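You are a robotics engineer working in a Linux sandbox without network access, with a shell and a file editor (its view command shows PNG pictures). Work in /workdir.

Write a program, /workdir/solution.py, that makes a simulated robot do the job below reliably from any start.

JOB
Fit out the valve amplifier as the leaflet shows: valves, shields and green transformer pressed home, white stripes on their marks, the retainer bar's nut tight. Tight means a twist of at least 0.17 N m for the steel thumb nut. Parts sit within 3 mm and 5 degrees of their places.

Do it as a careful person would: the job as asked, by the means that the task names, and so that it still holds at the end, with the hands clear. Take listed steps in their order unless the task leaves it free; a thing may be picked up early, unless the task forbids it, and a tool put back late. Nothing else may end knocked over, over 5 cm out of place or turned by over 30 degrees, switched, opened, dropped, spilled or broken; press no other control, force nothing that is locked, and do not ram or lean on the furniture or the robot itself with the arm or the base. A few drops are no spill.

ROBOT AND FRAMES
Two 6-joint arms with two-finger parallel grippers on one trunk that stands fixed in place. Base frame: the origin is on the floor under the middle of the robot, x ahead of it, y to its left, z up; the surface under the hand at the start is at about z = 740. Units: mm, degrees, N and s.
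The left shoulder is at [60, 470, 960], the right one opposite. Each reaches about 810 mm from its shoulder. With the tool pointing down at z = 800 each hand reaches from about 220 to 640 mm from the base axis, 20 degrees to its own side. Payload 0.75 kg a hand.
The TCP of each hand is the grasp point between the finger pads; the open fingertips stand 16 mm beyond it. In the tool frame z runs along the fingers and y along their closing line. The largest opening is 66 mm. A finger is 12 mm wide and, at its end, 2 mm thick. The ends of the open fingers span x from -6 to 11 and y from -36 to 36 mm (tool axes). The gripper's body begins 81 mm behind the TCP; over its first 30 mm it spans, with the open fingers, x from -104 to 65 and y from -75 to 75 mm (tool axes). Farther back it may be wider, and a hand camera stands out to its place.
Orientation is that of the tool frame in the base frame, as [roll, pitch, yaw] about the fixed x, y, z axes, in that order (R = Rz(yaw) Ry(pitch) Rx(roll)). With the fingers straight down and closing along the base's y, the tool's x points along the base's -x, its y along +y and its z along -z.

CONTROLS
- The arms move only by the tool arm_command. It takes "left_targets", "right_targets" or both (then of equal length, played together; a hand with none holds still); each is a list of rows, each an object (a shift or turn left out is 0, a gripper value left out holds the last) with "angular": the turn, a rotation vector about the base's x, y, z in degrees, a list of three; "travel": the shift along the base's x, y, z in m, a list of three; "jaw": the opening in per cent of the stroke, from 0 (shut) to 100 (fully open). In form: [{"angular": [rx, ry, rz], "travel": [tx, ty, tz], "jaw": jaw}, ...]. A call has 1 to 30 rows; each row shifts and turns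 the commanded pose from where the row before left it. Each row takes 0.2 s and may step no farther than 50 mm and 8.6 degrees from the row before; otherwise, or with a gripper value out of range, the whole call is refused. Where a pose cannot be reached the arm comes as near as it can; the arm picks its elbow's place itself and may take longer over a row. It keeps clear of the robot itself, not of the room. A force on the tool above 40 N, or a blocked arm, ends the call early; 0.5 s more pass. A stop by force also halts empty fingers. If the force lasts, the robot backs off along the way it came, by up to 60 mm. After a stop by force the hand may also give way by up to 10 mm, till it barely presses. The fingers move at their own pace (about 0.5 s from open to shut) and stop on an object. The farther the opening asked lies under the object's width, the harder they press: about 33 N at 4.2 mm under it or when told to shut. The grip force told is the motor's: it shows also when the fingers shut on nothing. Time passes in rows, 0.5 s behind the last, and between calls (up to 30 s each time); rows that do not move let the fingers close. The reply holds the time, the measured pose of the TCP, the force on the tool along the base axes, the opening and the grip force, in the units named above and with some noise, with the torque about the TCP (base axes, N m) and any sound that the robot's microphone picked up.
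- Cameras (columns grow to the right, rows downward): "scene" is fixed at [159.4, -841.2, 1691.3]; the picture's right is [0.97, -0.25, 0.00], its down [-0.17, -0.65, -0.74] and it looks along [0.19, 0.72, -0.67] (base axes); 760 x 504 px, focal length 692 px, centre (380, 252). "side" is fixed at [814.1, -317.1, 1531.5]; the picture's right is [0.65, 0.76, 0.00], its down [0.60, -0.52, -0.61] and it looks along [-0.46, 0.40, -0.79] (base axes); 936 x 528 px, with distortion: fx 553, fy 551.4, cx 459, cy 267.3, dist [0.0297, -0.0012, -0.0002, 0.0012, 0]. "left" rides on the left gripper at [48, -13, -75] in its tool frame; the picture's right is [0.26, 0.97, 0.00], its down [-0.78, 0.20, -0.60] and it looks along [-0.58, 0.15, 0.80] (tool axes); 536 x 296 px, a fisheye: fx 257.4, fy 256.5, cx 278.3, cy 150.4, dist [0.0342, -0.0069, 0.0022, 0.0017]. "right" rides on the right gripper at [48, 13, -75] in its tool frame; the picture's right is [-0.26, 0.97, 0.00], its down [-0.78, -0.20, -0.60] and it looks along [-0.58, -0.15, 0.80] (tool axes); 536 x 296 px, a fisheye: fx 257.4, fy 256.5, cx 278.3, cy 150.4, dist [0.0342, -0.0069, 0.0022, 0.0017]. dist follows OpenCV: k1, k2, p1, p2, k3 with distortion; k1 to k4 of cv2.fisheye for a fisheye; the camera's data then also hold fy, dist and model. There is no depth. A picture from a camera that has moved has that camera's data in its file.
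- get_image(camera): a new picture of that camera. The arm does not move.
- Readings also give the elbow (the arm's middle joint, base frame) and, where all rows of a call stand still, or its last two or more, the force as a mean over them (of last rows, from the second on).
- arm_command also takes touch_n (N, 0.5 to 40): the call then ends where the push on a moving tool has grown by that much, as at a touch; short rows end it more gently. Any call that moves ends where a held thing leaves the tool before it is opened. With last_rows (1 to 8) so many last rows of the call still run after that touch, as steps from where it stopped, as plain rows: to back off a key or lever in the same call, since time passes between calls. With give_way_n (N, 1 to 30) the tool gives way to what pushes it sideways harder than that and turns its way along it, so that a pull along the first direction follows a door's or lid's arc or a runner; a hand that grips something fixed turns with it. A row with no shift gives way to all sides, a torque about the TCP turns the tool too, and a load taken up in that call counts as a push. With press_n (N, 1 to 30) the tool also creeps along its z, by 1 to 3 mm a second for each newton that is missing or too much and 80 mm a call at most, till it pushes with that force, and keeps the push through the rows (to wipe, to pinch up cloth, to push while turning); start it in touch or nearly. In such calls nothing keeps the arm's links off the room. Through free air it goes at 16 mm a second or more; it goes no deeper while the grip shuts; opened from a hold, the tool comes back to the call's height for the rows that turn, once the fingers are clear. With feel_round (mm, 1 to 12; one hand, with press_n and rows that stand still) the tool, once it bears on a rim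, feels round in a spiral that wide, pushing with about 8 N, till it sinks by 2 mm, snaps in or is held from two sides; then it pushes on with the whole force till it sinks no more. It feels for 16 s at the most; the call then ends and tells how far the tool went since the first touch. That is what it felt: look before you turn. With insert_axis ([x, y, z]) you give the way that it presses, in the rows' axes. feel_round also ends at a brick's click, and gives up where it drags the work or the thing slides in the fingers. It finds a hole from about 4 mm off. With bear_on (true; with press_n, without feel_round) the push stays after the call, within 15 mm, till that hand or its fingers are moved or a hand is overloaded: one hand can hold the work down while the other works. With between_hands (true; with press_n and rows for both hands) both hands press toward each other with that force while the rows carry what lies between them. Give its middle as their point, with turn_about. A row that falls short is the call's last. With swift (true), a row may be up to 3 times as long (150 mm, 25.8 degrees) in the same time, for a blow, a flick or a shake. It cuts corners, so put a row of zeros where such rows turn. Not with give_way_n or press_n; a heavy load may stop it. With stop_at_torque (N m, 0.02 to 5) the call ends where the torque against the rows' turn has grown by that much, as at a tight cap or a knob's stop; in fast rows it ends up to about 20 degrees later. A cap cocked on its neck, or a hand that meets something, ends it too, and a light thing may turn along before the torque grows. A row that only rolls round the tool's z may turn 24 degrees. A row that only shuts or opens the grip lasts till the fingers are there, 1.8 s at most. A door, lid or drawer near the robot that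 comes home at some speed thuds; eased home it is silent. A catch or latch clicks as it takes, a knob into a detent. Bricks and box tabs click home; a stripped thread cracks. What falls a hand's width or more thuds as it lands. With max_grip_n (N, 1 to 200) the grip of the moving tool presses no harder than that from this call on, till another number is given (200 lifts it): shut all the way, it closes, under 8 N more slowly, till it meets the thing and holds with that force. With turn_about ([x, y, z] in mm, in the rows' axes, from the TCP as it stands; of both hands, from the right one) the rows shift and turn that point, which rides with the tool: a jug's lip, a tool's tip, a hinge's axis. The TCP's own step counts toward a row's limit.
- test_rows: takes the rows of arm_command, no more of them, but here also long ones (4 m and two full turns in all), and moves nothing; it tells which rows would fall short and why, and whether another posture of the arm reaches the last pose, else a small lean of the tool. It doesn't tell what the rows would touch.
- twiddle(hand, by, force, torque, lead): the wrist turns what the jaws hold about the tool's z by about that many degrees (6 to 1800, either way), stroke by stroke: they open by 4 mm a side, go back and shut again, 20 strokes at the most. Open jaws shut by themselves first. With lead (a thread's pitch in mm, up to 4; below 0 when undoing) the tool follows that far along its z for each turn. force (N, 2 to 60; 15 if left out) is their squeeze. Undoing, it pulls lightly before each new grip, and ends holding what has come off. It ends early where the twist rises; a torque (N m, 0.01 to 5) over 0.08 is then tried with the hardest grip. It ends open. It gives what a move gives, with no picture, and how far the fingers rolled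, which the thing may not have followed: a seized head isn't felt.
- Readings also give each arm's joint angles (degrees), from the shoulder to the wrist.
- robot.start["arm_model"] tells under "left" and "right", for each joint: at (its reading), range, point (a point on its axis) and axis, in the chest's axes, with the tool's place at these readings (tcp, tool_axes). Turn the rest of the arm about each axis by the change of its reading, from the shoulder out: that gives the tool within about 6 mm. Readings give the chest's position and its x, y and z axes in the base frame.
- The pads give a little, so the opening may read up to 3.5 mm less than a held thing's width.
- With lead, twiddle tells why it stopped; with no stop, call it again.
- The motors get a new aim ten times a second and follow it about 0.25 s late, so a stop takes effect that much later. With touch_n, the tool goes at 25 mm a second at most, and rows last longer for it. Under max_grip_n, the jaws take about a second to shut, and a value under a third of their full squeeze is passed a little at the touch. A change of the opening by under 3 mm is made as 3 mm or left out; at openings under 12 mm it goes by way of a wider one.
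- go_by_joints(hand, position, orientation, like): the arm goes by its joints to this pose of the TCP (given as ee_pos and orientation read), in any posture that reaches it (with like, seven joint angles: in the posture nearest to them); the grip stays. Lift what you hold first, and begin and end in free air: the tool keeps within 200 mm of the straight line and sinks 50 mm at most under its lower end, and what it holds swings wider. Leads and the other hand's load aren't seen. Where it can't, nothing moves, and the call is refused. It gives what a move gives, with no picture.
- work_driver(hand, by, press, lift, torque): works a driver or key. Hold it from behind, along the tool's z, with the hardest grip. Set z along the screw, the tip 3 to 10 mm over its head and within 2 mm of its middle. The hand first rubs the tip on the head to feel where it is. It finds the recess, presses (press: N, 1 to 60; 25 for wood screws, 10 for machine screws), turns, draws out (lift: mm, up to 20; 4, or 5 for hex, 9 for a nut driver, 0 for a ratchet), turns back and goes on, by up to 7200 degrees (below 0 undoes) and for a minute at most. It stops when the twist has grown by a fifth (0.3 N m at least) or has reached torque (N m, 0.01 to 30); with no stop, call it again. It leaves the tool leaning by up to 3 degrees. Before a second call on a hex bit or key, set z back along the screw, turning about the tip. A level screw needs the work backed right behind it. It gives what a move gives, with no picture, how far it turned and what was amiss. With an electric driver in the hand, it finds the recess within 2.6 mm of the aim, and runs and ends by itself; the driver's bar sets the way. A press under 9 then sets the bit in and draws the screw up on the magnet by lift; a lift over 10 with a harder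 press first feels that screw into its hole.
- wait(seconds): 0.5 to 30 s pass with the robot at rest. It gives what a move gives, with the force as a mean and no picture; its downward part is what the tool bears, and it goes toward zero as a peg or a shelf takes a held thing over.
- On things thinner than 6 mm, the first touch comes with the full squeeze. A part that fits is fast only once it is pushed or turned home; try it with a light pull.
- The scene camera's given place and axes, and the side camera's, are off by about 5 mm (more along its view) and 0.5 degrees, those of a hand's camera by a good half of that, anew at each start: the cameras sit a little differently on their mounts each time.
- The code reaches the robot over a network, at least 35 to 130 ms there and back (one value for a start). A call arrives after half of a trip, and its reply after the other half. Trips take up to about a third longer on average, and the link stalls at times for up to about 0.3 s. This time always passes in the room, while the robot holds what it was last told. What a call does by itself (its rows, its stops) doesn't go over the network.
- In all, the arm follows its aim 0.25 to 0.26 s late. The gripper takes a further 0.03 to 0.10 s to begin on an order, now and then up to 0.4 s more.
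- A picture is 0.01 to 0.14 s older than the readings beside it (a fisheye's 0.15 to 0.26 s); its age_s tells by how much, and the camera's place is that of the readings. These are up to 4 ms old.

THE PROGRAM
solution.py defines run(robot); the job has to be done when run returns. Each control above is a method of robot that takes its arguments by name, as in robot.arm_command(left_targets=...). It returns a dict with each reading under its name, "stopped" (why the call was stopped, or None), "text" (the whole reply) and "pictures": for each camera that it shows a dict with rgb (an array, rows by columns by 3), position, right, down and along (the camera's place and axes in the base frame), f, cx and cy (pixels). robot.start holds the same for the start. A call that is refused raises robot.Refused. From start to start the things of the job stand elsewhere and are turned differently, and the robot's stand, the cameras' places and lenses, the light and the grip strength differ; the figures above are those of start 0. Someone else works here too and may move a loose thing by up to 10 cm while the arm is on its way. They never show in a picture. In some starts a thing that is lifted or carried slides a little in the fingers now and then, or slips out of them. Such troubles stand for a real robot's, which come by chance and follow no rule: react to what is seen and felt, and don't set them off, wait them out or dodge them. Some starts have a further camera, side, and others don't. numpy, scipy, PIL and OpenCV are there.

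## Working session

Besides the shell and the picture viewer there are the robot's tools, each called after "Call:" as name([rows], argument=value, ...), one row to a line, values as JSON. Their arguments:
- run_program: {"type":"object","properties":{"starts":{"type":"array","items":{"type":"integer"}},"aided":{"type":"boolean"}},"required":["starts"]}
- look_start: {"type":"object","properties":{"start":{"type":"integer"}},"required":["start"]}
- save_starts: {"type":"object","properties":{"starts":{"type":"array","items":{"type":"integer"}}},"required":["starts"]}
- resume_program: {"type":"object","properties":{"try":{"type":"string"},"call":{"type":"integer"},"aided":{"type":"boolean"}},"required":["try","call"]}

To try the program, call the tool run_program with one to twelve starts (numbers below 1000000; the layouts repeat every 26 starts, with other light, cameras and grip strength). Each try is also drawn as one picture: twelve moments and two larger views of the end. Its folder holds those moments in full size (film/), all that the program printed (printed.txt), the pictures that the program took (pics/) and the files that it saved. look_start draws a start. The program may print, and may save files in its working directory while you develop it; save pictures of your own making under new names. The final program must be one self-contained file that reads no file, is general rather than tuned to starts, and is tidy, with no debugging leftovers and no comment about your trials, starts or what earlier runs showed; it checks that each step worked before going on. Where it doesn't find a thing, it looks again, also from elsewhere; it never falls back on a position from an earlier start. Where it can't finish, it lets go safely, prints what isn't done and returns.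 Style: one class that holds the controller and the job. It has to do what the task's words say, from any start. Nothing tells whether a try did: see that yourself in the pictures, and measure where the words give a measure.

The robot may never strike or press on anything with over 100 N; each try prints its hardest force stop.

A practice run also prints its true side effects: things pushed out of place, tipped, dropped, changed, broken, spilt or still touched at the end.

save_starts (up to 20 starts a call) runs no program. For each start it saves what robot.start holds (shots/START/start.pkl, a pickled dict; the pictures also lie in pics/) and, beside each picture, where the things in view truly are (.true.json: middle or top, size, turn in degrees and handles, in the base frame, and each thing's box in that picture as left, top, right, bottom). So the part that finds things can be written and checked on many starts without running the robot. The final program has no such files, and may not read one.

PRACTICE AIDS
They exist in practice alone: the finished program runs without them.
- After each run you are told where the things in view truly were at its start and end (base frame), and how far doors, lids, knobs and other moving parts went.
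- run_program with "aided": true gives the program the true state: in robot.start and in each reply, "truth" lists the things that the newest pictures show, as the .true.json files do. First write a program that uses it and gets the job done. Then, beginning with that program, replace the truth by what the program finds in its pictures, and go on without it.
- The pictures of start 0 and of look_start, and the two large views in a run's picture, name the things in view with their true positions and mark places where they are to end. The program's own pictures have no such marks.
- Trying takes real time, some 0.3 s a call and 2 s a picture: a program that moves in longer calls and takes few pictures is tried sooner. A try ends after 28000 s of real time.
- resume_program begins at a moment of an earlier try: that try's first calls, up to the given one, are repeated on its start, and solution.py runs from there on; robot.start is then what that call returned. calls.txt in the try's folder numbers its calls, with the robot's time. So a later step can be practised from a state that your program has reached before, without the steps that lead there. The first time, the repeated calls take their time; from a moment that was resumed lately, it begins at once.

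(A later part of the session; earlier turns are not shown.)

```bash
cd /workdir; ls; wc -l src/*.py dev/*.py; cat src/00_head.py src/05_init.py
```

```text
dev
pics
runs
shots
solution.py
src
start0
   137 src/00_head.py
    13 src/05_init.py
   246 src/10_arm.py
   153 src/20_see.py
   196 src/30_amp.py
   219 src/35_parts.py
    52 src/40_survey.py
    88 src/50_plan.py
    56 src/60_grasp.py
    50 dev/ba1.py
    37 dev/ba2.py
    37 dev/ba3.py
    43 dev/ba_amp.py
    59 dev/base.py
     7 dev/build.py
    25 dev/cam.py
     6 dev/e1.py
    15 dev/e10.py
    21 dev/e11.py
    16 dev/e12.py
    22 dev/e13.py
    13 dev/e2.py
    22 dev/e3.py
    20 dev/e4.py
    17 dev/e5.py
     9 dev/e6.py
    14 dev/e7.py
    13 dev/e8.py
    14 dev/e9.py
    37 dev/feas.py
    20 dev/fr.py
    17 dev/fr2.py
    13 dev/fr3.py
   165 dev/harness.py
    63 dev/lib.py
    14 dev/mont.py
    26 dev/ortho.py
    14 dev/plot.py
    15 dev/reach.py
    29 dev/sag.py
    11 dev/st.py
    11 dev/survey.py
     5 dev/sv.py
    24 dev/sweep.py
     5 dev/t1.py
     6 dev/t2.py
    12 dev/t3.py
    10 dev/t4.py
    11 dev/t5.py
    11 dev/t6.py
     6 dev/t7.py
    10 dev/t8.py
    18 dev/t9.py
    24 dev/t_amp.py
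    19 dev/tips.py
    50 dev/tips2.py
    25 dev/tq.py
     4 dev/views.py
  2295 total
"""Fits out the valve amplifier with two soft arms and their hand cameras.

Lengths are in mm, angles in degrees.  The arms are calibrated on the amplifier
itself, and all places are kept in that calibrated frame.
"""
from types import SimpleNamespace as Record

import cv2
import numpy as np
from scipy import ndimage
from scipy.spatial.transform import Rotation

SIDES = ("left", "right")
UP = np.array([0.0, 0.0, 1.0])
TABLE = 740.0

# The arms: link lengths, joint ranges, friction band (half, degrees), stiffness (N m a degree),
# sag (degrees for each m of the hand's lever) and the middle of the pads in the tool frame.
UPPER_ARM, FOREARM, HAND, ELBOW_BEND = 305.94, 300.0, 200.0, 11.31
JOINT_LOW = np.array([-170.0, -100.0, 20.0, -168.0, -100.0, -168.0])
JOINT_HIGH = np.array([170.0, 68.0, 172.0, 168.0, 122.0, 168.0])
FRICTION = np.array([0.14, 1.02, 0.41, 0.17, 0.18, 0.17])
STIFFNESS = np.array([2.5, 2.6, 6.0, 0.6, 0.8, 0.5])
SHOULDER_ZERO = 0.3
SAG = np.array([0.0, 2.06, 0.57, 3.0, 2.6, 0.0])
PAD = np.array([3.0, 0.0, 6.0])
STROKE = 66.0

# Outline of a fingertip as its camera sees it, in tool axes, y from the pad.
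FINGER_OUTLINE = np.array([[13.7, 14.45, -12.0], [7.7, 3.45, 16.0], [7.7, 0.0, 16.0], [-1.5, 0.0, 16.0], [-14.6, 3.6, -20.0]])
# Cross sections of a finger: z, x from and to, y from and to.
FINGER_SECTIONS = np.array([[16, -2, 10, 0, 2], [0, -8, 12, 1, 8], [-20, -17, 17, 3, 18], [-45, -27, 29, 5, 25], [-66, -20, 20, 6, 25]], float)
# The rest of the hand as boxes: x, y and z from and to.
HAND_BOXES = [(-20, 20, -76, 76, -95, -68), (-38, 20, -27, 27, -130, -95), (-112, -55, -30, 30, -130, -90), (-55, -38, -20, 20, -130, -105),
              (20, 62, -24, 24, -92, -70), (-30, 30, -30, 30, -215, -130)]

# The amplifier in its own frame: x along the rows of sockets, the marks point to -y.
DECK, DECK_HALF, RIM = 790.0, np.array([111.7, 74.5]), 802.0
SOCKETS = {"green": [(80.0, -41.0)], "large": [(74.0, 41.0), (0.0, 41.0)], "small": [(26.0, -41.0), (-26.0, -41.0), (-78.0, -41.0)]}
RINGS = {"green": (9.8, 17.5), "large": (9.8, 17.5), "small": (6.3, 11.7)}
POST, POST_SHOULDER, POST_TOP = (37.0, 41.0), 884.0, 905.0
MAINS, MAINS_HALF, MAINS_TOP = (-77.0, 41.0), (31.0, 28.0), 850.0

# The parts: radius, height, where the pads may take them (along the heading, above the foot),
# how far along the fingers, and the height of the foot at home.
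SHAPES = {
    "small": Record(radius=10.4, height=56.0, grips=[(0, 26), (0, 33), (0, 40)], depth=6.0, home=795.5),
    "large": Record(radius=16.5, height=95.0, grips=[(0, 44), (0, 57), (0, 70)], depth=6.0, home=791.5),
    "green": Record(radius=16.5, height=61.0, grips=[(0, 30), (0, 41), (0, 52)], depth=6.0, home=791.5),
    "shield": Record(radius=14.0, height=66.0, grips=[(0, 32), (0, 44), (0, 56)], depth=6.0, home=790.0),
    "bar": Record(radius=17.0, height=8.0, grips=[(0, 5), (-18, 5), (-36, 5)], depth=12.0, home=POST_SHOULDER),
    "nut": Record(radius=12.0, height=14.0, grips=[(0, 10.0)], depth=12.0, home=POST_SHOULDER + 8.0),
}
COUNTS = {"green": 1, "large": 2, "small": 3, "shield": 3, "bar": 1, "nut": 1}
BAR_HALF, BAY_HALF = 56.0, 215.0
FIELD_LOW, FIELD_STEP, FIELD_SIZE = np.array([200.0, -640.0, TABLE]), 6.0, (100, 210, 28)
LEANS = np.arange(-60.0, 76.0, 5.0)


class Trouble(Exception):
    """A step did not work out; the message says which."""


def spin(axis, angle):
    """Rotation matrix about the x (0), y (1) or z (2) axis; angle may be an array."""
    angle = np.radians(angle)
    i, j = (axis + 1) % 3, (axis + 2) % 3
    matrix = np.zeros(np.shape(angle) + (3, 3))
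    matrix[..., axis, axis] = 1.0
    matrix[..., i, i] = matrix[..., j, j] = np.cos(angle)
    matrix[..., j, i] = np.sin(angle)
    matrix[..., i, j] = -np.sin(angle)
    return matrix


def twist(vector):
    return cv2.Rodrigues(np.radians(np.asarray(vector, float)))[0]


def untwist(matrix):
    return Rotation.from_matrix(matrix).as_rotvec(degrees=True)


def attitude(heading, lean):
    """Tool axes with the fingers level with each other, pointing `lean` away from straight down."""
    return spin(2, heading) @ spin(1, -np.asarray(lean, float)) @ np.diag([-1.0, 1.0, -1.0])


def wrap(angle):
    return (angle + 180.0) % 360.0 - 180.0


def unit(vectors):
    return vectors / (np.linalg.norm(vectors, axis=-1, keepdims=True) + 1e-12)


def bearing(vector):
    return np.degrees(np.arctan2(vector[..., 1], vector[..., 0]))


def compass(angle):
    angle = np.radians(angle)
    return np.stack([np.cos(angle), np.sin(angle), np.zeros_like(angle)], -1)


def rings(*circles, at=0.0):
    """Points on level circles, each given by its radius and height."""
    return np.vstack([radius * compass(np.arange(0.0, 360.0, 7.5)) + (at, 0.0, z) for radius, z in circles])


def slab(half_x, half_y, *heights):
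    return np.array([(x, y, z) for x in (-half_x, half_x) for y in (-half_y, half_y) for z in heights])


# How the things look, as convex pieces: points, the layer that is higher inside, edge points, slack in mm.
LOOKS = {
    "small": [(rings((10.1, 43.5), (7.5, 49.5), (1.5, 53.0)), "-light", 20, 0.1), (rings((6.5, 17.0), (6.5, 43.0)), "-light", 24, 1.0)],
    "large": [(rings((16.5, 11.0), (16.5, 31.0)), "-light", 24, 0.1), (rings((9.5, 31.0), (9.5, 79.0)), "-light", 16, 2.0),
              (rings(*((15.5 * np.cos(a), 79.0 + 15.5 * np.sin(a)) for a in np.linspace(0.0, 1.5, 9))), "-light", 24, 0.1)],
    "green": [(rings((16.5, 11.0), (16.5, 61.0)), "green", 48, 0.1)],
    "shield": [(rings((14.0, 0.0), (14.0, 64.5), (12.7, 66.0)), "any", 32, 0.1), (rings((12.7, 66.0)), "any", 16, 0.1), (rings((6.0, 66.0)), "-light", 20, 0.1)],
    "nut": [(rings((12.0, 0.0), (12.0, 14.0)), "any", 20, 0.3), (rings((11.7, 14.0)), "any", 16, 0.3), (rings((3.0, 14.0)), "-light", 16, 0.1)],
    "bar": [(slab(BAR_HALF, 17.0, 0.0, 8.0), "warm", 48, 0.1), (rings((13.0, 8.0), at=-37.0), "any", 12, 0.1),
            (rings((13.0, 8.0), at=37.0), "any", 12, 0.1), (rings((3.3, 8.0)), "-light", 8, 0.1)],
    "rack": [(slab(105.0, 55.0, 0.0, 22.0), "warm", 64, 0.5)],
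}
# Where the stripes run on the keyed parts, as radii and heights.
STRIPES = {"large": [(16.7, np.linspace(14.0, 28.0, 6)), (16.0, np.linspace(48.0, 72.0, 6))],
           "green": [(16.7, np.linspace(20.0, 56.0, 6)), (np.linspace(9.0, 14.0, 6), 61.0)]}
# What gives a thing away: the height of a spot on its axis, a layer, its least value there, and the step of the search.
TELLTALES = {"small": (33.0, "-light", 0.17, 2.5), "large": (22.0, "-light", 0.25, 3.0), "green": (40.0, "green", 0.25, 4.0),
             "shield": (66.0, "-light", 0.3, 2.5), "nut": (14.0, "-light", 0.2, 1.5), "bar": (8.0, "warm", 0.4, 4.0), "rack": (22.0, "warm", 0.55, 8.0)}


class Fitter:
    """The controller and the job."""

    def __init__(self, robot):
        self.robot = robot
        self.arms = {side: self.make_arm(side) for side in SIDES}
        self.take_readings(robot.start)
        self.middle = 0.0
        self.amp = None
        self.sightings = []
        self.parts, self.fixtures, self.back = [], [], 700.0
        self.front, self.field, self.outlines = 240.0, np.full(FIELD_SIZE, 99.0, np.float32), {}
        self.body = self.body_cloud()
        for arm in self.arms.values():
            arm.grey = np.full(3, 140.0, np.float32)
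```

```bash
cd /workdir; cat src/10_arm.py src/20_see.py
```

```text
    # ---------------------------------------------------------------- kinematics

    def make_arm(self, side):
        return Record(side=side, sign=-1.0 if side == "left" else 1.0,
                      shoulder=np.array([60.0, 470.0 if side == "left" else -470.0, 960.0]),
                      error=np.zeros(15), mount=None, tips=[], slid=np.zeros(6), aim=None, joints=None, gap=STROKE, holds=None)

    @staticmethod
    def forward(arm, joints):
        """Tool place and axes, and a point and the axis of each joint."""
        axes, place, points, directions = np.eye(3), arm.shoulder, [], []
        links = ((0, 0, 0), (60.0, 0, 300.0), (0, 0, FOREARM), (0, 0, 0), (0, 0, 0), (0, 0, HAND))
        for angle, axis, link in zip(joints, (2, 1, 1, 2, 1, 2), links):
            sign = arm.sign if axis == 2 else 1.0
            points.append(place)
            directions.append(sign * axes[:, axis])
            axes = axes @ spin(axis, sign * angle)
            place = place + axes @ link
        return place, axes, np.array(points), np.array(directions)

    @staticmethod
    def inverse(arm, place, axes, near=None):
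        """Joint angles for one tool pose or many, with the wrist turned as `near` has it, and the stretch."""
        wrist = place - axes[..., 2] * HAND - arm.shoulder
        stretch = np.linalg.norm(wrist, axis=-1)
        span = np.minimum(stretch, UPPER_ARM + FOREARM - 0.01)
        lift = np.degrees(np.arccos((UPPER_ARM ** 2 + span ** 2 - FOREARM ** 2) / (2 * UPPER_ARM * span)))
        bend = np.degrees(np.arccos((span ** 2 - UPPER_ARM ** 2 - FOREARM ** 2) / (2 * UPPER_ARM * FOREARM)))
        shoulder = np.degrees(np.arccos(wrist[..., 2] / stretch)) - lift - ELBOW_BEND
        elbow = bend + ELBOW_BEND
        rest = np.swapaxes(spin(2, bearing(wrist)) @ spin(1, shoulder + elbow), -1, -2) @ axes
        roll = arm.sign * bearing(rest[..., 2])
        pitch = np.degrees(np.arccos(np.clip(rest[..., 2, 2], -1, 1)))
        turn = arm.sign * np.degrees(np.arctan2(rest[..., 2, 1], -rest[..., 2, 0]))
        flip = np.abs(wrap(roll - (0.0 if near is None else near[3]))) > (135.0 if near is None else 90.0)
        joints = [arm.sign * bearing(wrist), shoulder, elbow, wrap(roll + 180 * flip), np.where(flip, -pitch, pitch), wrap(turn + 180 * flip)]
        return np.stack(joints, -1), stretch

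    def levers(self, arm, joints):
        """How far the weight of the hand bears on the shoulder, elbow and wrist, in m beyond the usual."""
        place, _, points, directions = self.forward(arm, joints)
        lever = -np.cross(directions, place - points)[:, 2] / 1000.0
        return lever[[1, 2, 4]] - (0.55, 0.35, 0.08)

    def offsets(self, arm, joints):
        """What the joints truly stand at, less what they read."""
        offsets = arm.error[:6].copy()
        offsets[[1, 2, 4]] += arm.error[6:9] * self.levers(arm, joints)
        return offsets

    def tool_pose(self, arm, joints=None):
        joints = arm.joints if joints is None else joints
        return self.forward(arm, joints + self.offsets(arm, joints))[:2]

    def joints_for(self, arm, place, axes, near=None):
        joints = self.inverse(arm, place, axes, near)[0]
        return joints - self.offsets(arm, joints - arm.error[:6])

    # ---------------------------------------------------------------- motion

    def take_readings(self, reply):
        for arm in self.arms.values():
            read = np.delete(np.array(reply[arm.side + "_joint angles"], float), 2)
            axes = Rotation.from_euler("xyz", reply[arm.side + "_orientation"], degrees=True).as_matrix()
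            fine = self.inverse(arm, np.array(reply[arm.side + "_ee_pos"], float), axes, read)[0]
            arm.joints = fine if np.abs(fine - read).max() < 2.0 else read
            arm.gap = reply[arm.side + "_gripper_width"]
            arm.aim = arm.joints if arm.aim is None else arm.aim
        self.reply = reply

    def commanded(self, arm, aim):
        """The pose to ask for, so that the joints aim at these angles in spite of their sag."""
        place, axes, points, directions = self.forward(arm, aim)
        sag = -SAG * np.cross(directions, place - 80.0 * axes[:, 2] - points)[:, 2] / 1000.0
        sag[1] -= 1.78 * np.cross(directions[1], points[2] - points[1])[2] / 1000.0
        return self.forward(arm, aim - sag)[:2]

    def send(self, arm, aims, jaw=None, rest=0, **options):
        """Carries the motors' aim through these joint angles; tells why the arm stopped early, if so."""
        rows, aim = [], arm.aim
        before = self.commanded(arm, aim)
        for aim in aims:
            after = self.commanded(arm, aim)
            shift, turn = after[0] - before[0], untwist(after[1] @ before[1].T)
            parts = int(max(np.linalg.norm(shift) / 49.0, np.linalg.norm(turn) / 8.5)) + 1
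            rows += [{"travel": (shift / parts / 1000.0).tolist(), "angular": (turn / parts).tolist()} for _ in range(parts)]
            before, arm.slid = after, np.zeros(6)
        rows += [{"travel": [0.0, 0.0, 0.0]} for _ in range(rest)]
        if jaw is not None:
            rows[0]["jaw"] = float(np.clip(100.0 * jaw / STROKE, 0.0, 100.0))
        for first in range(0, len(rows), 30):
            self.take_readings(self.robot.arm_command(**{arm.side + "_targets": rows[first:first + 30]}, **options))
            if self.reply["stopped"]:
                arm.aim = arm.joints
                return self.reply["stopped"]
        arm.aim = aim
        return None

    def follow(self, arm, path, **options):
        """Moves through these joint angles in free air, leading each joint by its friction."""
        start = last = arm.joints
        lead = np.where(arm.slid != 0, arm.slid, np.clip(arm.aim - start, -FRICTION, FRICTION))
        arm.aim, aims = start + lead, []
        for joints in path:
            moves = np.abs(joints - last) > (0.02, 0.06, 0.06, 0.06, 0.06, 0.1)
            lead = np.where(moves, np.sign(joints - last) * FRICTION, lead)
            last = np.where(moves, joints, last)
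            aims.append(last + lead)
        stopped = self.send(arm, aims, **options)
        if stopped:
            raise Trouble(f"the {arm.side} arm was stopped: {stopped}")
        arm.slid = lead * ((np.abs(arm.joints - start) > 0.3) & (np.sign(arm.joints - start) == np.sign(lead)))

    def straight(self, arm, place, axes, step=20.0, start=None):
        """Joint angles along a straight line of the tool."""
        joints = arm.joints if start is None else start
        here, now = self.tool_pose(arm, joints)
        turn = untwist(axes @ now.T)
        count = int(max(np.linalg.norm(place - here) / step, np.linalg.norm(turn) / 6.0)) + 1
        path = []
        for share in np.arange(1, count + 1) / count:
            joints = self.joints_for(arm, here + share * (place - here), twist(share * turn) @ now, joints)
            path.append(joints)
        return path

    def swing(self, arm, goal, start=None):
        """Joint angles from here to a goal, all joints together, easing in and out."""
        start = arm.joints if start is None else start
        way = np.linalg.norm(self.forward(arm, goal)[0] - self.forward(arm, start)[0])
        count = int(max(way / 35.0, np.max(np.abs(goal - start) / (5, 5, 7, 10, 7, 9)))) + 2
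        shares = np.arange(1, count + 1) / count
        return [start + (goal - start) * share for share in shares - 0.06 * np.sin(2 * np.pi * shares)]

    def move(self, arm, place, axes, step=20.0, **options):
        self.follow(arm, self.straight(arm, place, axes, step), **options)

    def spot(self, arm, point=PAD):
        """Where a point of the tool frame is now."""
        place, axes = self.tool_pose(arm)
        return place + axes @ point

    def slopes(self, arm, spot):
        """How far a spot that rides with the hand goes for a degree of each joint."""
        _, _, points, directions = self.forward(arm, arm.joints + self.offsets(arm, arm.joints))
        return np.radians(np.cross(directions, spot - points).T)

    def fine_change(self, arm, spot, shift):
        """Joint changes that shift a spot a little, with the sticky elbow held still."""
        slopes = self.slopes(arm, spot) * (1, 1, 0, 1, 1, 0)
        return np.linalg.solve(slopes.T @ slopes + np.diag([0.05, 0.05, 1, 0.2, 0.05, 1]), slopes.T @ shift)

    def settle(self, arm, point, goal, within=0.5, height=1.5):
        """Brings a point of the tool frame to rest at a goal in free air."""
        for _ in range(7):
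            place, axes = self.tool_pose(arm)
            miss = goal - place - axes @ point
            if np.hypot(*miss[:2]) < within and abs(miss[2]) < height:
                return
            if np.linalg.norm(miss) > 5.0:
                self.move(arm, place + miss, axes, 8.0, rest=2)
            else:
                self.follow(arm, [arm.joints + self.fine_change(arm, goal, miss * (1, 1, abs(miss[2]) > 0.7 * height))], rest=1)

    def set_jaw(self, arm, gap, rest=3):
        self.send(arm, [], jaw=gap, rest=rest)

    def orbit(self, arm, centre, angle, rise=0.0):
        """Joint angles that carry the hand round an upright axis."""
        joints, path = arm.joints, []
        place, axes = self.tool_pose(arm)
        count = int(abs(angle) / 6.0) + 1
        for share in np.arange(1, count + 1) / count:
            turn = spin(2, angle * share)
            joints = self.joints_for(arm, centre + turn @ (place - centre) + rise * share * UP, turn @ axes, joints)
            path.append(joints)
        return path

    # ---------------------------------------------------------------- touch

    def bearing_on(self, arm, spot, joints, force):
        """The aim at which the arm, held at these angles, pushes down on a spot with this force."""
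        torques = np.degrees(self.slopes(arm, spot)).T @ (-UP * force) / 1000.0
        return joints + torques / STIFFNESS + FRICTION * (0, 1, 0, 0, 0, 0)

    def relax(self, arm):
        self.send(arm, [arm.joints], rest=1)

    def lower(self, arm, point, goal, axes):
        """Lets a point of the hand down to just over a goal in stages; tells whether nothing held it up."""
        while self.spot(arm, point)[2] > goal[2] + 5.0:
            stage = np.append(goal[:2], max(self.spot(arm, point)[2] - 15.0, goal[2] + 2.5))
            self.move(arm, stage - axes @ point, axes, 6.0, rest=2)
            if self.spot(arm, point)[2] > stage[2] + 5.0:
                self.relax(arm)
                return False
        return True

    def feel_shoulder(self, arm):
        """Takes from the shoulder's torque how far it trails its aim."""
        place, axes, points, directions = self.forward(arm, arm.joints)
        force = np.array(self.reply.get(arm.side + "_mean force") or self.reply[arm.side + "_force"], float)
        torque = self.reply[arm.side + "_torque"] + np.cross(place - HAND * axes[:, 2] - points[1], force) / 1000.0
        arm.aim = arm.aim.copy()
        arm.aim[1] = arm.joints[1] + (SHOULDER_ZERO - torque @ directions[1]) / STIFFNESS[1]

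    def touch_down(self, arm, point, goal):
        """Lets a point of the hand sink toward a goal with a light push at most; gives the height that is left."""
        for _ in range(8):
            here = self.spot(arm, point)
            if here[2] < goal[2] + 0.5:
                break
            self.feel_shoulder(arm)
            change = self.fine_change(arm, here, np.append(np.clip(goal - here, -1.5, 1.5)[:2], -4.0))
            lead = np.where(np.abs(change) > 0.02, np.sign(change) * FRICTION, np.clip(arm.aim - arm.joints, -FRICTION, FRICTION))
            lead[2] = arm.aim[2] - arm.joints[2]
            self.send(arm, [arm.joints + change + lead], rest=2)
            if here[2] - self.spot(arm, point)[2] < 0.6:
                break
        return self.spot(arm, point)[2] - goal[2]

    def seek(self, arm, point, goal, drop, widest=4.5):
        """Slides a lightly pressed point round a goal in a widening spiral; tells whether it sank by `drop`."""
        here = self.spot(arm, point)
        base, bias = arm.joints + self.fine_change(arm, here, (goal - here) * (1, 1, 0) - 2.0 * UP), np.zeros(3)
        for first in range(1, int(10 * widest) - 8, 4):
            if self.spot(arm, point)[2] < goal[2] - drop:
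                return True
            steps = np.arange(first, first + 4.0)
            spots = (0.8 + 0.1 * steps)[:, None] * compass(30.0 * steps)
            changes = [self.fine_change(arm, here, spot + bias) for spot in spots]
            self.send(arm, [self.bearing_on(arm, here, base + change + 0.8 * np.sign(change) * FRICTION * (1, 0, 0, 1, 1, 0), 2.0) for change in changes])
            bias = np.clip(bias + 0.4 * (goal + spots[-1] - self.spot(arm, point)) * (1, 1, 0), -3.0, 3.0)
        return self.spot(arm, point)[2] < goal[2] - drop

    def press(self, arm, point, home):
        """Pushes straight down ever harder till the part snaps in; tells whether it did."""
        snapped = False
        base = arm.joints
        for force in (6.0, 10.0, 13.0, 16.0, 19.0, 22.0, 25.0, 28.0):
            stopped = self.send(arm, [self.bearing_on(arm, home, base, force)], rest=2)
            snapped = "snap" in self.reply["text"]
            miss = self.spot(arm, point) - home
            if snapped or stopped or miss[2] < -6.0 or np.hypot(*miss[:2]) > 7.0:
                break
        self.relax(arm)
        return snapped or "snap" in self.reply["text"]
    # ---------------------------------------------------------------- pictures

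    def look(self, arm):
        return self.make_view(arm, self.robot.get_image(camera=arm.side)["pictures"][arm.side])

    def make_view(self, arm, picture):
        left, _, right = np.linalg.svd(np.array([picture[key] for key in ("right", "down", "along")], float).T)
        place, axes = self.forward(arm, arm.joints)[:2]
        view = Record(arm=arm, joints=arm.joints.copy(), gap=arm.gap, rgb=picture["rgb"], layers={},
                      mount=((np.array(picture["position"], float) - place) @ axes, axes.T @ left @ right),
                      focal=np.array([picture["f"], picture.get("fy", picture["f"])]),
                      centre=np.array([picture["cx"], picture["cy"]]) - 0.5, lens=np.array(picture["dist"], float))
        arm.mount = arm.mount or view.mount
        self.place_view(view)
        return view

    @staticmethod
    def mounted(arm, mount=None):
        """Place and axes of a hand's camera in its tool frame."""
        place, axes = mount or arm.mount
        return place + axes @ arm.error[9:12], axes @ twist(arm.error[12:15])

    def place_view(self, view):
        view.tool = self.tool_pose(view.arm, view.joints)
        place, axes = self.mounted(view.arm, view.mount)
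        view.place, view.axes = view.tool[0] + view.tool[1] @ place, view.tool[1] @ axes

    @staticmethod
    def project(view, points, pose=None):
        place, axes = pose or (view.place, view.axes)
        seen = ((points - place).reshape(-1, 3) @ axes).reshape(np.broadcast_shapes(np.shape(points), np.shape(place)))
        off_axis = np.hypot(seen[..., 0], seen[..., 1]) + 1e-9
        angle = np.arctan2(off_axis, seen[..., 2])
        square, k = np.minimum(angle * angle, 2.0), view.lens
        bent = angle * (1 + square * (k[0] + square * (k[1] + square * (k[2] + square * k[3]))))
        return seen[..., :2] * (bent / off_axis)[..., None] * view.focal + view.centre

    @staticmethod
    def rays(view, pixels):
        flat = (np.asarray(pixels, float) - view.centre) / view.focal
        angle = bent = np.linalg.norm(flat, axis=-1) + 1e-12
        for _ in range(6):
            square, k = angle * angle, view.lens
            angle = bent / (1 + square * (k[0] + square * (k[1] + square * (k[2] + square * k[3]))))
        return np.concatenate([flat * (np.sin(angle) / bent)[..., None], np.cos(angle)[..., None]], -1) @ view.axes.T

    def on_level(self, view, pixels, height):
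        rays = self.rays(view, pixels)
        return view.place + rays * ((height - view.place[2]) / np.minimum(rays[..., 2:], -0.05))

    @staticmethod
    def sample(image, pixels):
        """Reads a picture between its pixels; outside of it all is zero."""
        flat = np.clip(pixels, -9.0, 9999.0).astype(np.float32).reshape(-1, 2)
        padded = np.concatenate([flat, np.zeros((-len(flat) % 512 or 512, 2), np.float32)]).reshape(-1, 512, 2)
        values = cv2.remap(image, padded, None, cv2.INTER_LINEAR).reshape((-1,) + image.shape[2:])
        return values[:len(flat)].reshape(pixels.shape[:-1] + image.shape[2:])

    @staticmethod
    def finger_points(gap, sections=FINGER_SECTIONS):
        """Corners of both fingers' cross sections in the tool frame."""
        one = np.array([[x, gap / 2 + y, z] for z, x0, x1, y0, y1 in sections for x in (x0, x1) for y in (y0, y1)])
        return one, one * (1, -1, 1)

    def open_area(self, view):
        """One where the picture shows the room, zero on the fingers and outside of the lens."""
        mask = np.ones(view.rgb.shape[:2], np.uint8)
        for finger in self.finger_points(view.gap):
            corners = self.project(view, finger, self.mounted(view.arm, view.mount))
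            for first in range(0, len(corners) - 4, 4):
                cv2.fillConvexPoly(mask, cv2.convexHull(np.rint(corners[first:first + 8]).astype(np.int32)), 0)
        rows, columns = np.indices(mask.shape)
        mask[np.hypot(columns - view.centre[0], rows - view.centre[1]) > 1.04 * view.focal[0]] = 0
        return cv2.erode(mask, np.ones((5, 5), np.uint8), borderValue=0).astype(np.float32)

    def layer(self, view, name):
        """A picture's colour measures, with the table's grey taken as white of brightness one."""
        if name not in view.layers:
            if name == "open":
                value = self.open_area(view)
            elif name == "grey":
                value = self.table_colour(view)
            else:
                colour = cv2.GaussianBlur(view.rgb / self.layer(view, "grey"), (0, 0), 0.6)
                red, green, blue = cv2.split(colour)
                total = red + green + blue + 0.15
                value = {"light": lambda: total / 3.15,
                         "any": lambda: np.sqrt(colour + 0.05),
                         "vivid": lambda: 3.0 * np.ptp(colour, axis=2) / total + np.maximum(0.6 - total / 3.15, 0.0),
                         "white": lambda: np.minimum(np.minimum(red, green), blue),
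                         "red": lambda: 3.0 * (red - green - 1.5 * np.maximum(green - blue, 0.0)) / total,
                         "green": lambda: 3.0 * (green - red - np.maximum(blue - 0.8 * green, 0.0)) / total,
                         "warm": lambda: 3.0 * (red - blue) / total}[name]()
            view.layers[name] = value
        return view.layers[name]

    def table_colour(self, view):
        """The commonest greyish colour among the pixels that look at the bench."""
        rows, columns = np.mgrid[0:view.rgb.shape[0]:4, 0:view.rgb.shape[1]:4]
        spots = self.on_level(view, np.stack([columns, rows], -1), TABLE)
        colours = cv2.blur(view.rgb.astype(np.float32), (3, 3))[::4, ::4]
        usable = (self.layer(view, "open")[::4, ::4] > 0) & (np.ptp(colours, axis=2) < 0.36 * colours.max(2)) & (colours.max(2) > 50)
        bench = usable & (spots[..., 0] > 245) & (spots[..., 0] < 650) & (np.abs(spots[..., 1] - self.middle) < 215)
        if bench.sum() < 300:
            return view.arm.grey
        colours = colours[bench]
        logs = np.log(colours)
        tint = np.column_stack([logs[:, 1] / 0.2, (logs[:, 0] - logs[:, 2]) / 0.05, (logs[:, 0] - logs[:, 1]) / 0.04])
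        seeds = tint[::len(tint) // 60]
        alike = np.linalg.norm(tint - seeds[:, None], axis=2) < 1.2
        view.arm.grey = np.median(colours[alike[alike.sum(1).argmax()]], axis=0)
        return view.arm.grey

    def find_edges(self, image, pixels, normals, reach, least):
        """Along each normal, where the picture falls most steeply; and whether it does so clearly."""
        steps = np.arange(-reach - 1.0, reach + 1.01, 0.5)
        profile = self.sample(image, pixels[:, None] + steps[:, None] * normals[:, None])
        fall = profile[:, :-2] - profile[:, 2:]
        fall = fall if image.ndim == 2 else np.linalg.norm(fall, axis=2)
        steps = steps[1:-1]
        best = np.clip(np.argmax(fall * np.exp(-0.4 * (steps / reach) ** 2), axis=1), 1, len(steps) - 2)
        before, peak, after = (fall[np.arange(len(best)), best + shift] for shift in (-1, 0, 1))
        fine = np.clip(0.5 * (before - after) / np.minimum(before - 2 * peak + after, -1e-6), -1, 1)
        return pixels + normals * (steps[best] + 0.5 * fine)[:, None], (peak > least) & (peak >= 0.93 * np.maximum(before, after))

    def trace(self, view, points, outward, name, least, reach, pose=None, masked=True):
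        """Finds the edges that belong to outline points, on which a layer falls in the outward direction."""
        along, across = outward
        pixels = self.project(view, points, pose)
        tangents = unit(self.project(view, points + 0.1 * along, pose) - pixels)
        normals = tangents[:, ::-1] * (1, -1)
        normals *= np.sign(np.sum(normals * (self.project(view, points + 0.1 * across, pose) - pixels), axis=1))[:, None]
        image = self.layer(view, name.lstrip("-"))
        found, clear = self.find_edges(-image if name[0] == "-" else image, pixels, normals, reach, least)
        usable = self.layer(view, "open") if masked else np.ones(image.shape[:2], np.float32)
        shown = self.sample(usable, pixels) > 0.99
        return found, normals, clear & shown & (self.sample(usable, found + normals) > 0.99), shown

    @staticmethod
    def adjust(misfit, start, mean, spread, noise, rounds=3):
        """Robust least squares with a prior; gives the values, the data's information and the misfits."""
        values = np.array(start, float)
        for _ in range(rounds):
            misses = misfit(values)
            slopes = np.column_stack([(misfit(values + step) - misses) / 0.01 for step in 0.01 * np.eye(len(values))])
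            change = np.zeros(len(values))
            for _ in range(4):
                weights = 1.0 / (noise ** 2 + (misses + slopes @ change) ** 2 / 2.0)
                information = slopes.T @ (slopes * weights[:, None])
                change = np.linalg.solve(information + np.diag(spread ** -2.0), (mean - values) / spread ** 2 - slopes.T @ (weights * misses))
            values = values + change
        return values, information, misfit(values)
```

```bash
cd /workdir; cat src/30_amp.py src/40_survey.py
```

```text
    # ---------------------------------------------------------------- the amplifier and the calibration

    def on_amp(self, x, y, z, amp=None):
        place, axes = amp or self.amp
        return place + axes @ (x, y, z - DECK)

    def amp_solids(self, amp=None):
        """Rows of x, y, yaw, half length, half width, corner radius and top."""
        yaw = bearing((amp or self.amp)[1][:, 0])
        shapes = [((0, 1), *DECK_HALF, 0, DECK), (MAINS, *MAINS_HALF, 0, MAINS_TOP), (POST, 0, 0, 5.0, POST_SHOULDER), (POST, 0, 0, 3.0, POST_TOP)]
        shapes += [(spot, 0, 0, RINGS[kind][1], RIM) for kind, spots in SOCKETS.items() for spot in spots]
        return np.array([[*self.on_amp(*spot, DECK, amp)[:2], yaw, *rest] for spot, *rest in shapes])

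    @staticmethod
    def distance(points, solids):
        """From each point to the nearest of the solids, which all stand on the bench."""
        nearest = np.full(points.shape[:-1], 99.0)
        for x, y, yaw, half_x, half_y, radius, top in solids:
            dx, dy, above = points[..., 0] - x, points[..., 1] - y, points[..., 2] - top
            if half_x or half_y:
                cos, sin = compass(yaw)[:2]
                dx, dy = np.abs(dx * cos + dy * sin) - half_x, np.abs(dy * cos - dx * sin) - half_y
                aside = np.hypot(np.maximum(dx, 0), np.maximum(dy, 0)) + np.minimum(np.maximum(dx, dy), 0) - radius
            else:
                aside = np.sqrt(dx * dx + dy * dy) - radius
            outside = np.sqrt(np.maximum(aside, 0) ** 2 + np.maximum(above, 0) ** 2)
            nearest = np.minimum(nearest, outside + np.minimum(np.maximum(aside, above), 0))
        return nearest

    @staticmethod
    def in_sight(eye, points, solids, margin=0.5):
        """Whether the line from each point to the eye clears the solids."""
        way = unit(eye - points)
        start, clear = points + 7.0 * way, np.ones(len(points), bool)
        for x, y, yaw, half_x, half_y, radius, top in solids:
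            length = (top + margin - start[:, 2]) / np.maximum(way[:, 2], 0.05)
            origin, ahead = (start - (x, y, 0.0)) @ spin(2, yaw)[:, :2], way @ spin(2, yaw)[:, :2] + 1e-9
            if half_x or half_y:
                half = (np.array([half_x, half_y]) + radius + margin) * np.sign(ahead)
                enter, leave = (-half - origin) / ahead, (half - origin) / ahead
                clear &= np.maximum(np.maximum(*enter.T), 0.0) > np.minimum(np.minimum(*leave.T), length)
            else:
                nearest = np.clip(-np.sum(origin * ahead, axis=1) / np.sum(ahead * ahead, axis=1), 0.0, length)
                clear &= (length < 0.0) | (np.hypot(*(origin + nearest[:, None] * ahead).T) > radius + margin)
        return clear

    @staticmethod
    def segment(start, end, count, across):
        start, end = np.array(start, float), np.array(end, float)
        points = start + np.linspace(0.12, 0.88, count)[:, None] * (end - start)
        return points, np.tile(unit(end - start), (count, 1)), np.tile(np.array(across, float), (count, 1))

    @staticmethod
    def circle(centre, radius, count, outward=1.0):
        angles = np.arange(count) * 360.0 / count
        return np.array(centre, float) + radius * compass(angles), compass(angles + 90.0), outward * compass(angles)

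    def amp_outline(self, eye):
        """Edges of the amplifier about the middle of its deck: points, along, outward, layer, least fall."""
        edges = []
        for kind, spots in SOCKETS.items():
            for x, y in spots:
                inner, outer = RINGS[kind]
                edges.append((*self.circle((x, y, RIM - DECK), outer, 20), "white", 0.1))
                edges.append((*self.circle((x, y, RIM - DECK), inner, 14, -1.0), "white", 0.1))
                for side in (-1, 1) if kind != "small" else ():
                    edges.append((*self.segment((x + 2.5 * side, y - 25, 0.2), (x + 2.5 * side, y - 35, 0.2), 4, (side, 0, 0)), "white", 0.1))
        for out in ((1, 0, 0), (-1, 0, 0), (0, 1, 0), (0, -1, 0)):
            middle, half = np.append(DECK_HALF, 0) * out + (0, 1, -1.8), np.append(DECK_HALF, 0) * (1 - np.abs(out))
            facing = (eye - middle) @ out
            if facing < 0:
                edges.append((*self.segment(middle - 1.2 * half, middle + 1.2 * half, int(half.sum() / 3), out), "red", 0.08))
            elif facing > 25:
                middle = middle - 1.7 * np.array(out) - 2.1 * UP
                edges.append((*self.segment(middle - 1.2 * half, middle + 1.2 * half, int(half.sum() / 3), out), "light", 0.02))
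        return edges

    def sight_amp(self, view, amp, spread, reaches, others=()):
        """Fits the amplifier's pose to one picture, starting from a guess."""
        def posed(values):
            return amp[0] + values[:3], twist(values[3:]) @ amp[1]

        values, information, share, count = np.zeros(6), np.zeros((6, 6)), 0.0, 0
        solids = np.vstack([self.amp_solids(amp)[1:], *others])
        edges = self.amp_outline((view.place - amp[0]) @ amp[1])
        free = self.in_sight(view.place, amp[0] + np.vstack([edge[0] for edge in edges]) @ amp[1].T, solids, 1.0)
        for reach in reaches:
            place, axes = posed(values)
            traces = [self.trace(view, place + points @ axes.T, (along @ axes.T, across @ axes.T), name, least, reach)
                      for points, along, across, name, least in edges]
            found, normals, clear, shown = (np.concatenate(column) for column in zip(*traces))
            use = clear & free
            if use.sum() < 20:
                return Record(view=view, amp=amp, information=information * 0, share=0.0, count=0, expected=np.sum(shown & free))
            points, found, normals = np.vstack([edge[0] for edge in edges])[use], found[use], normals[use]

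            def misfit(values):
                place, axes = posed(values)
                return np.sum((self.project(view, place + points @ axes.T) - found) * normals, axis=1)

            values, information, misses = self.adjust(misfit, values, np.zeros(6), np.repeat(spread, 3), 0.25 * reach, 2)
            count = np.sum(np.abs(misses) < 1.0)
            share = count / np.sum(shown & free)
        return Record(view=view, amp=posed(values), information=information, share=share, count=count, expected=np.sum(shown & free))

    def level_map(self, view, name, height, xs, ys):
        """A layer as it would lie on a level, rows along x and columns along y, and where it is seen."""
        pixels = self.project(view, self.grid(xs, ys, height))
        return self.sample(self.layer(view, name), pixels), self.sample(self.layer(view, "open"), pixels)

    def search_amp(self, views, yaws=range(0, 360, 4)):
        """The best match of the amplifier's plan anywhere on the bench."""
        xs, ys, near = np.arange(200.0, 800.0, 3.0), np.arange(-450.0, 450.0, 3.0), np.arange(-150.0, 151.0, 3.0)
        maps = np.zeros((len(xs), len(ys), 3), np.float32)
        for view in views:
            for index, (name, height, level, gain) in enumerate((("red", DECK, 0.3, 5.0), ("white", RIM, 1.1, 4.0), ("light", DECK + 20, 0.45, 6.0))):
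                values, seen = self.level_map(view, name, height, xs, ys)
                maps[..., index] += np.clip((values - level) * gain, -1, 1) * seen
        best = (-np.inf, None)
        for yaw in yaws:
            local = np.stack(np.meshgrid(near, near, indexing="ij"), -1) @ spin(2, yaw)[:2, :2]
            beyond = np.max(np.abs(local) - DECK_HALF, axis=-1)
            mains = np.max(np.abs(local - MAINS) - MAINS_HALF, axis=-1) < 0
            plan = np.zeros(local.shape[:2] + (3,), np.float32)
            plan[..., 0] = (beyond < 0) * ~mains - 1.5 * ((beyond > 0) & (beyond < 15))
            plan[..., 2] = -1.0 * mains
            for kind, spots in SOCKETS.items():
                for spot in spots:
                    off = np.linalg.norm(local - spot, axis=-1) - RINGS[kind][1]
                    plan[off < 0, 0] = -1.0
                    plan[(off < 0) & (off > -6), 1] = 2.0
            _, score, _, (column, row) = cv2.minMaxLoc(cv2.matchTemplate(maps, plan, cv2.TM_CCORR))
            if score > best[0]:
                best = (score, (np.array([xs[row] + 150.0, ys[column] + 150.0, DECK]), spin(2, yaw)))
        return best[1]

    def sight_fingers(self, view):
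        """Information on how the camera sits on the hand, from the outline of the open fingertips."""
        edges = []
        for side in (1, -1):
            corners = (FINGER_OUTLINE + (0, view.gap / 2, 0)) * (1, side, 1)
            edges += [self.segment(corners[0], corners[1], 10, (1, 0, 0)), self.segment(corners[2], corners[3], 6, (0, -side, 1)),
                      self.segment(corners[3], corners[4], 10, (-1, -side, 0))]
        points, along, across = (np.vstack(column) for column in zip(*edges))
        place, axes = view.mount

        def posed(values):
            return place + axes @ values[:3], axes @ twist(values[3:])

        shifts = np.stack(np.meshgrid(np.arange(-7.0, 8), np.arange(-7.0, 8), np.arange(-12.0, 13, 2)), -1).reshape(-1, 3)
        normals = unit(self.project(view, points + across, view.mount) - self.project(view, points, view.mount))
        pixels = self.project(view, points - (shifts @ axes.T)[:, None], view.mount)
        light = np.log(self.layer(view, "light") + 0.1)
        contrast = np.clip(self.sample(light, pixels + 2 * normals) - self.sample(light, pixels - 2 * normals), -0.5, 0.8)
        values = np.append(shifts[contrast.sum(1).argmax()], np.zeros(3))
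        for reach in (4, 2):
            found, normals, clear, _ = self.trace(view, points, (along, across), "-light", 0.05, reach, posed(values), False)
            values, information, misses = self.adjust(lambda values: np.sum((self.project(view, points, posed(values)) - found) * normals, axis=1) * clear,
                                                      values, np.zeros(6), np.array([2, 2, 4, 0.25, 0.25, 0.25]), 0.3)
        if np.sum(clear & (np.abs(misses) < 0.6)) >= 32:
            view.arm.tips.append((values, information))
            view.arm.error[9:] = values if len(view.arm.tips) == 1 else view.arm.error[9:]
            view.layers.pop("open")
            self.place_view(view)

    @staticmethod
    def whitener(information, floor):
        """Matrix that turns a misfit into standard deviations, for data that also have this floor of noise."""
        return np.linalg.inv(np.linalg.cholesky(np.linalg.inv(information + 1e-6 * np.eye(6)) + np.diag(np.square(floor))))

    def add_sighting(self, sighting):
        view = sighting.view
        sighting.relative = ((sighting.amp[0] - view.place) @ view.axes, view.axes.T @ sighting.amp[1])
        sighting.weight = self.whitener(sighting.information, np.repeat([0.5, 0.12], 3))
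        self.sightings.append(sighting)

    def calibrate(self):
        """Solves for the errors of both arms and the amplifier's pose from all sightings."""
        arms = list(self.arms.values())
        tips = [(arm, values, self.whitener(information, np.repeat([0.3, 0.1], 3))) for arm in arms for values, information in arm.tips]

        def misfit(values):
            arms[0].error, arms[1].error = values[:15].copy(), values[15:30].copy()
            self.amp = (np.append(values[30:32], DECK), spin(2, values[32]))
            misses = [weight @ (arm.error[9:] - seen) for arm, seen, weight in tips]
            for sighting in self.sightings:
                view = sighting.view
                self.place_view(view)
                place, axes = view.place + view.axes @ sighting.relative[0], view.axes @ sighting.relative[1]
                misses.append(sighting.weight @ np.append(place - self.amp[0], np.degrees(cv2.Rodrigues(axes @ self.amp[1].T)[0])))
            return np.concatenate(misses)

        start = np.concatenate([arms[0].error, arms[1].error, self.amp[0][:2], [bearing(self.amp[1][:, 0])]])
        spread = np.concatenate([[0.8, 0.8, 0.8, 3, 3, 3, 1.5, 1.5, 1.5, 2, 2, 4, 0.25, 0.25, 0.25]] * 2 + [[100, 100, 30]])
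        return self.adjust(misfit, start, np.append(np.zeros(30), start[30:]), spread, 1.0, 2)[2]


    # ---------------------------------------------------------------- the survey

    def park(self, arm):
        self.follow(arm, self.swing(arm, self.joints_for(arm, np.array([370.0, -430.0 * arm.sign, 1080.0]), attitude(0.0, 10.0), arm.joints)))

    def viewpoint(self, arm, target, heading, lean, distance, off=20.0):
        """Joint angles from which the camera has the target above the fingers, leaning no more than needed."""
        outward = bearing(target - arm.shoulder)
        for share in np.linspace(0.0, 1.0, 21):
            axes = attitude(heading + share * wrap(outward - heading), lean + share * (45.0 - lean))
            place = target - axes @ (distance * spin(1, -off)[:, 2] + (48.0, 0.0, -75.0))
            place[2] = max(place[2], 950.0)
            if self.inverse(arm, place, axes)[1] < 565.0:
                return self.joints_for(arm, place, axes)
        return None

    def visit(self, arm, target, *how):
        joints = self.viewpoint(arm, np.array(target, float), *how)
        if joints is None:
            return []
        self.follow(arm, self.swing(arm, joints), rest=2)
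        return [self.look(arm)]

    def survey(self):
        """Looks the bench over with both hands, finds the amplifier and calibrates the arms on it."""
        views = []
        self.park(self.arms["right"])
        for arm in self.arms.values():
            for row, y in enumerate((215.0, 90.0, -35.0)):
                for x in (290.0, 400.0, 510.0, 630.0)[::-1 if row % 2 else 1]:
                    views += self.visit(arm, (x, -y * arm.sign, TABLE), (15.0, 40.0, 20.0)[row] * arm.sign, -12.0, 310.0)
            own = [view for view in views if view.arm is arm]
            for view in own[::4]:
                self.sight_fingers(view)
            self.amp = self.search_amp(own)
            outward = bearing(self.amp[0] - arm.shoulder)
            for turn, lean, distance in ((55, -10, 270), (15, 35, 240), (-35, 25, 250), (-60, -10, 270)):
                views += self.visit(arm, self.amp[0], outward - turn * arm.sign, lean, distance, 24.0)
            self.park(arm)
            for view in (view for view in views if view.arm is arm):
                self.place_view(view)
                guess = self.search_amp([view], bearing(self.amp[1][:, 0]) + np.arange(-8.0, 9.0, 4.0))
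                sighting = self.sight_amp(view, guess, (10, 3), (6, 3, 2, 1.5))
                if sighting.share > 0.75 and sighting.count > 100 and np.linalg.norm(sighting.amp[0] - self.amp[0]) < 45:
                    self.add_sighting(sighting)
                view.layers.clear()
        self.calibrate()
        self.calibrate()
        for view in views:
            self.place_view(view)
        return views
```

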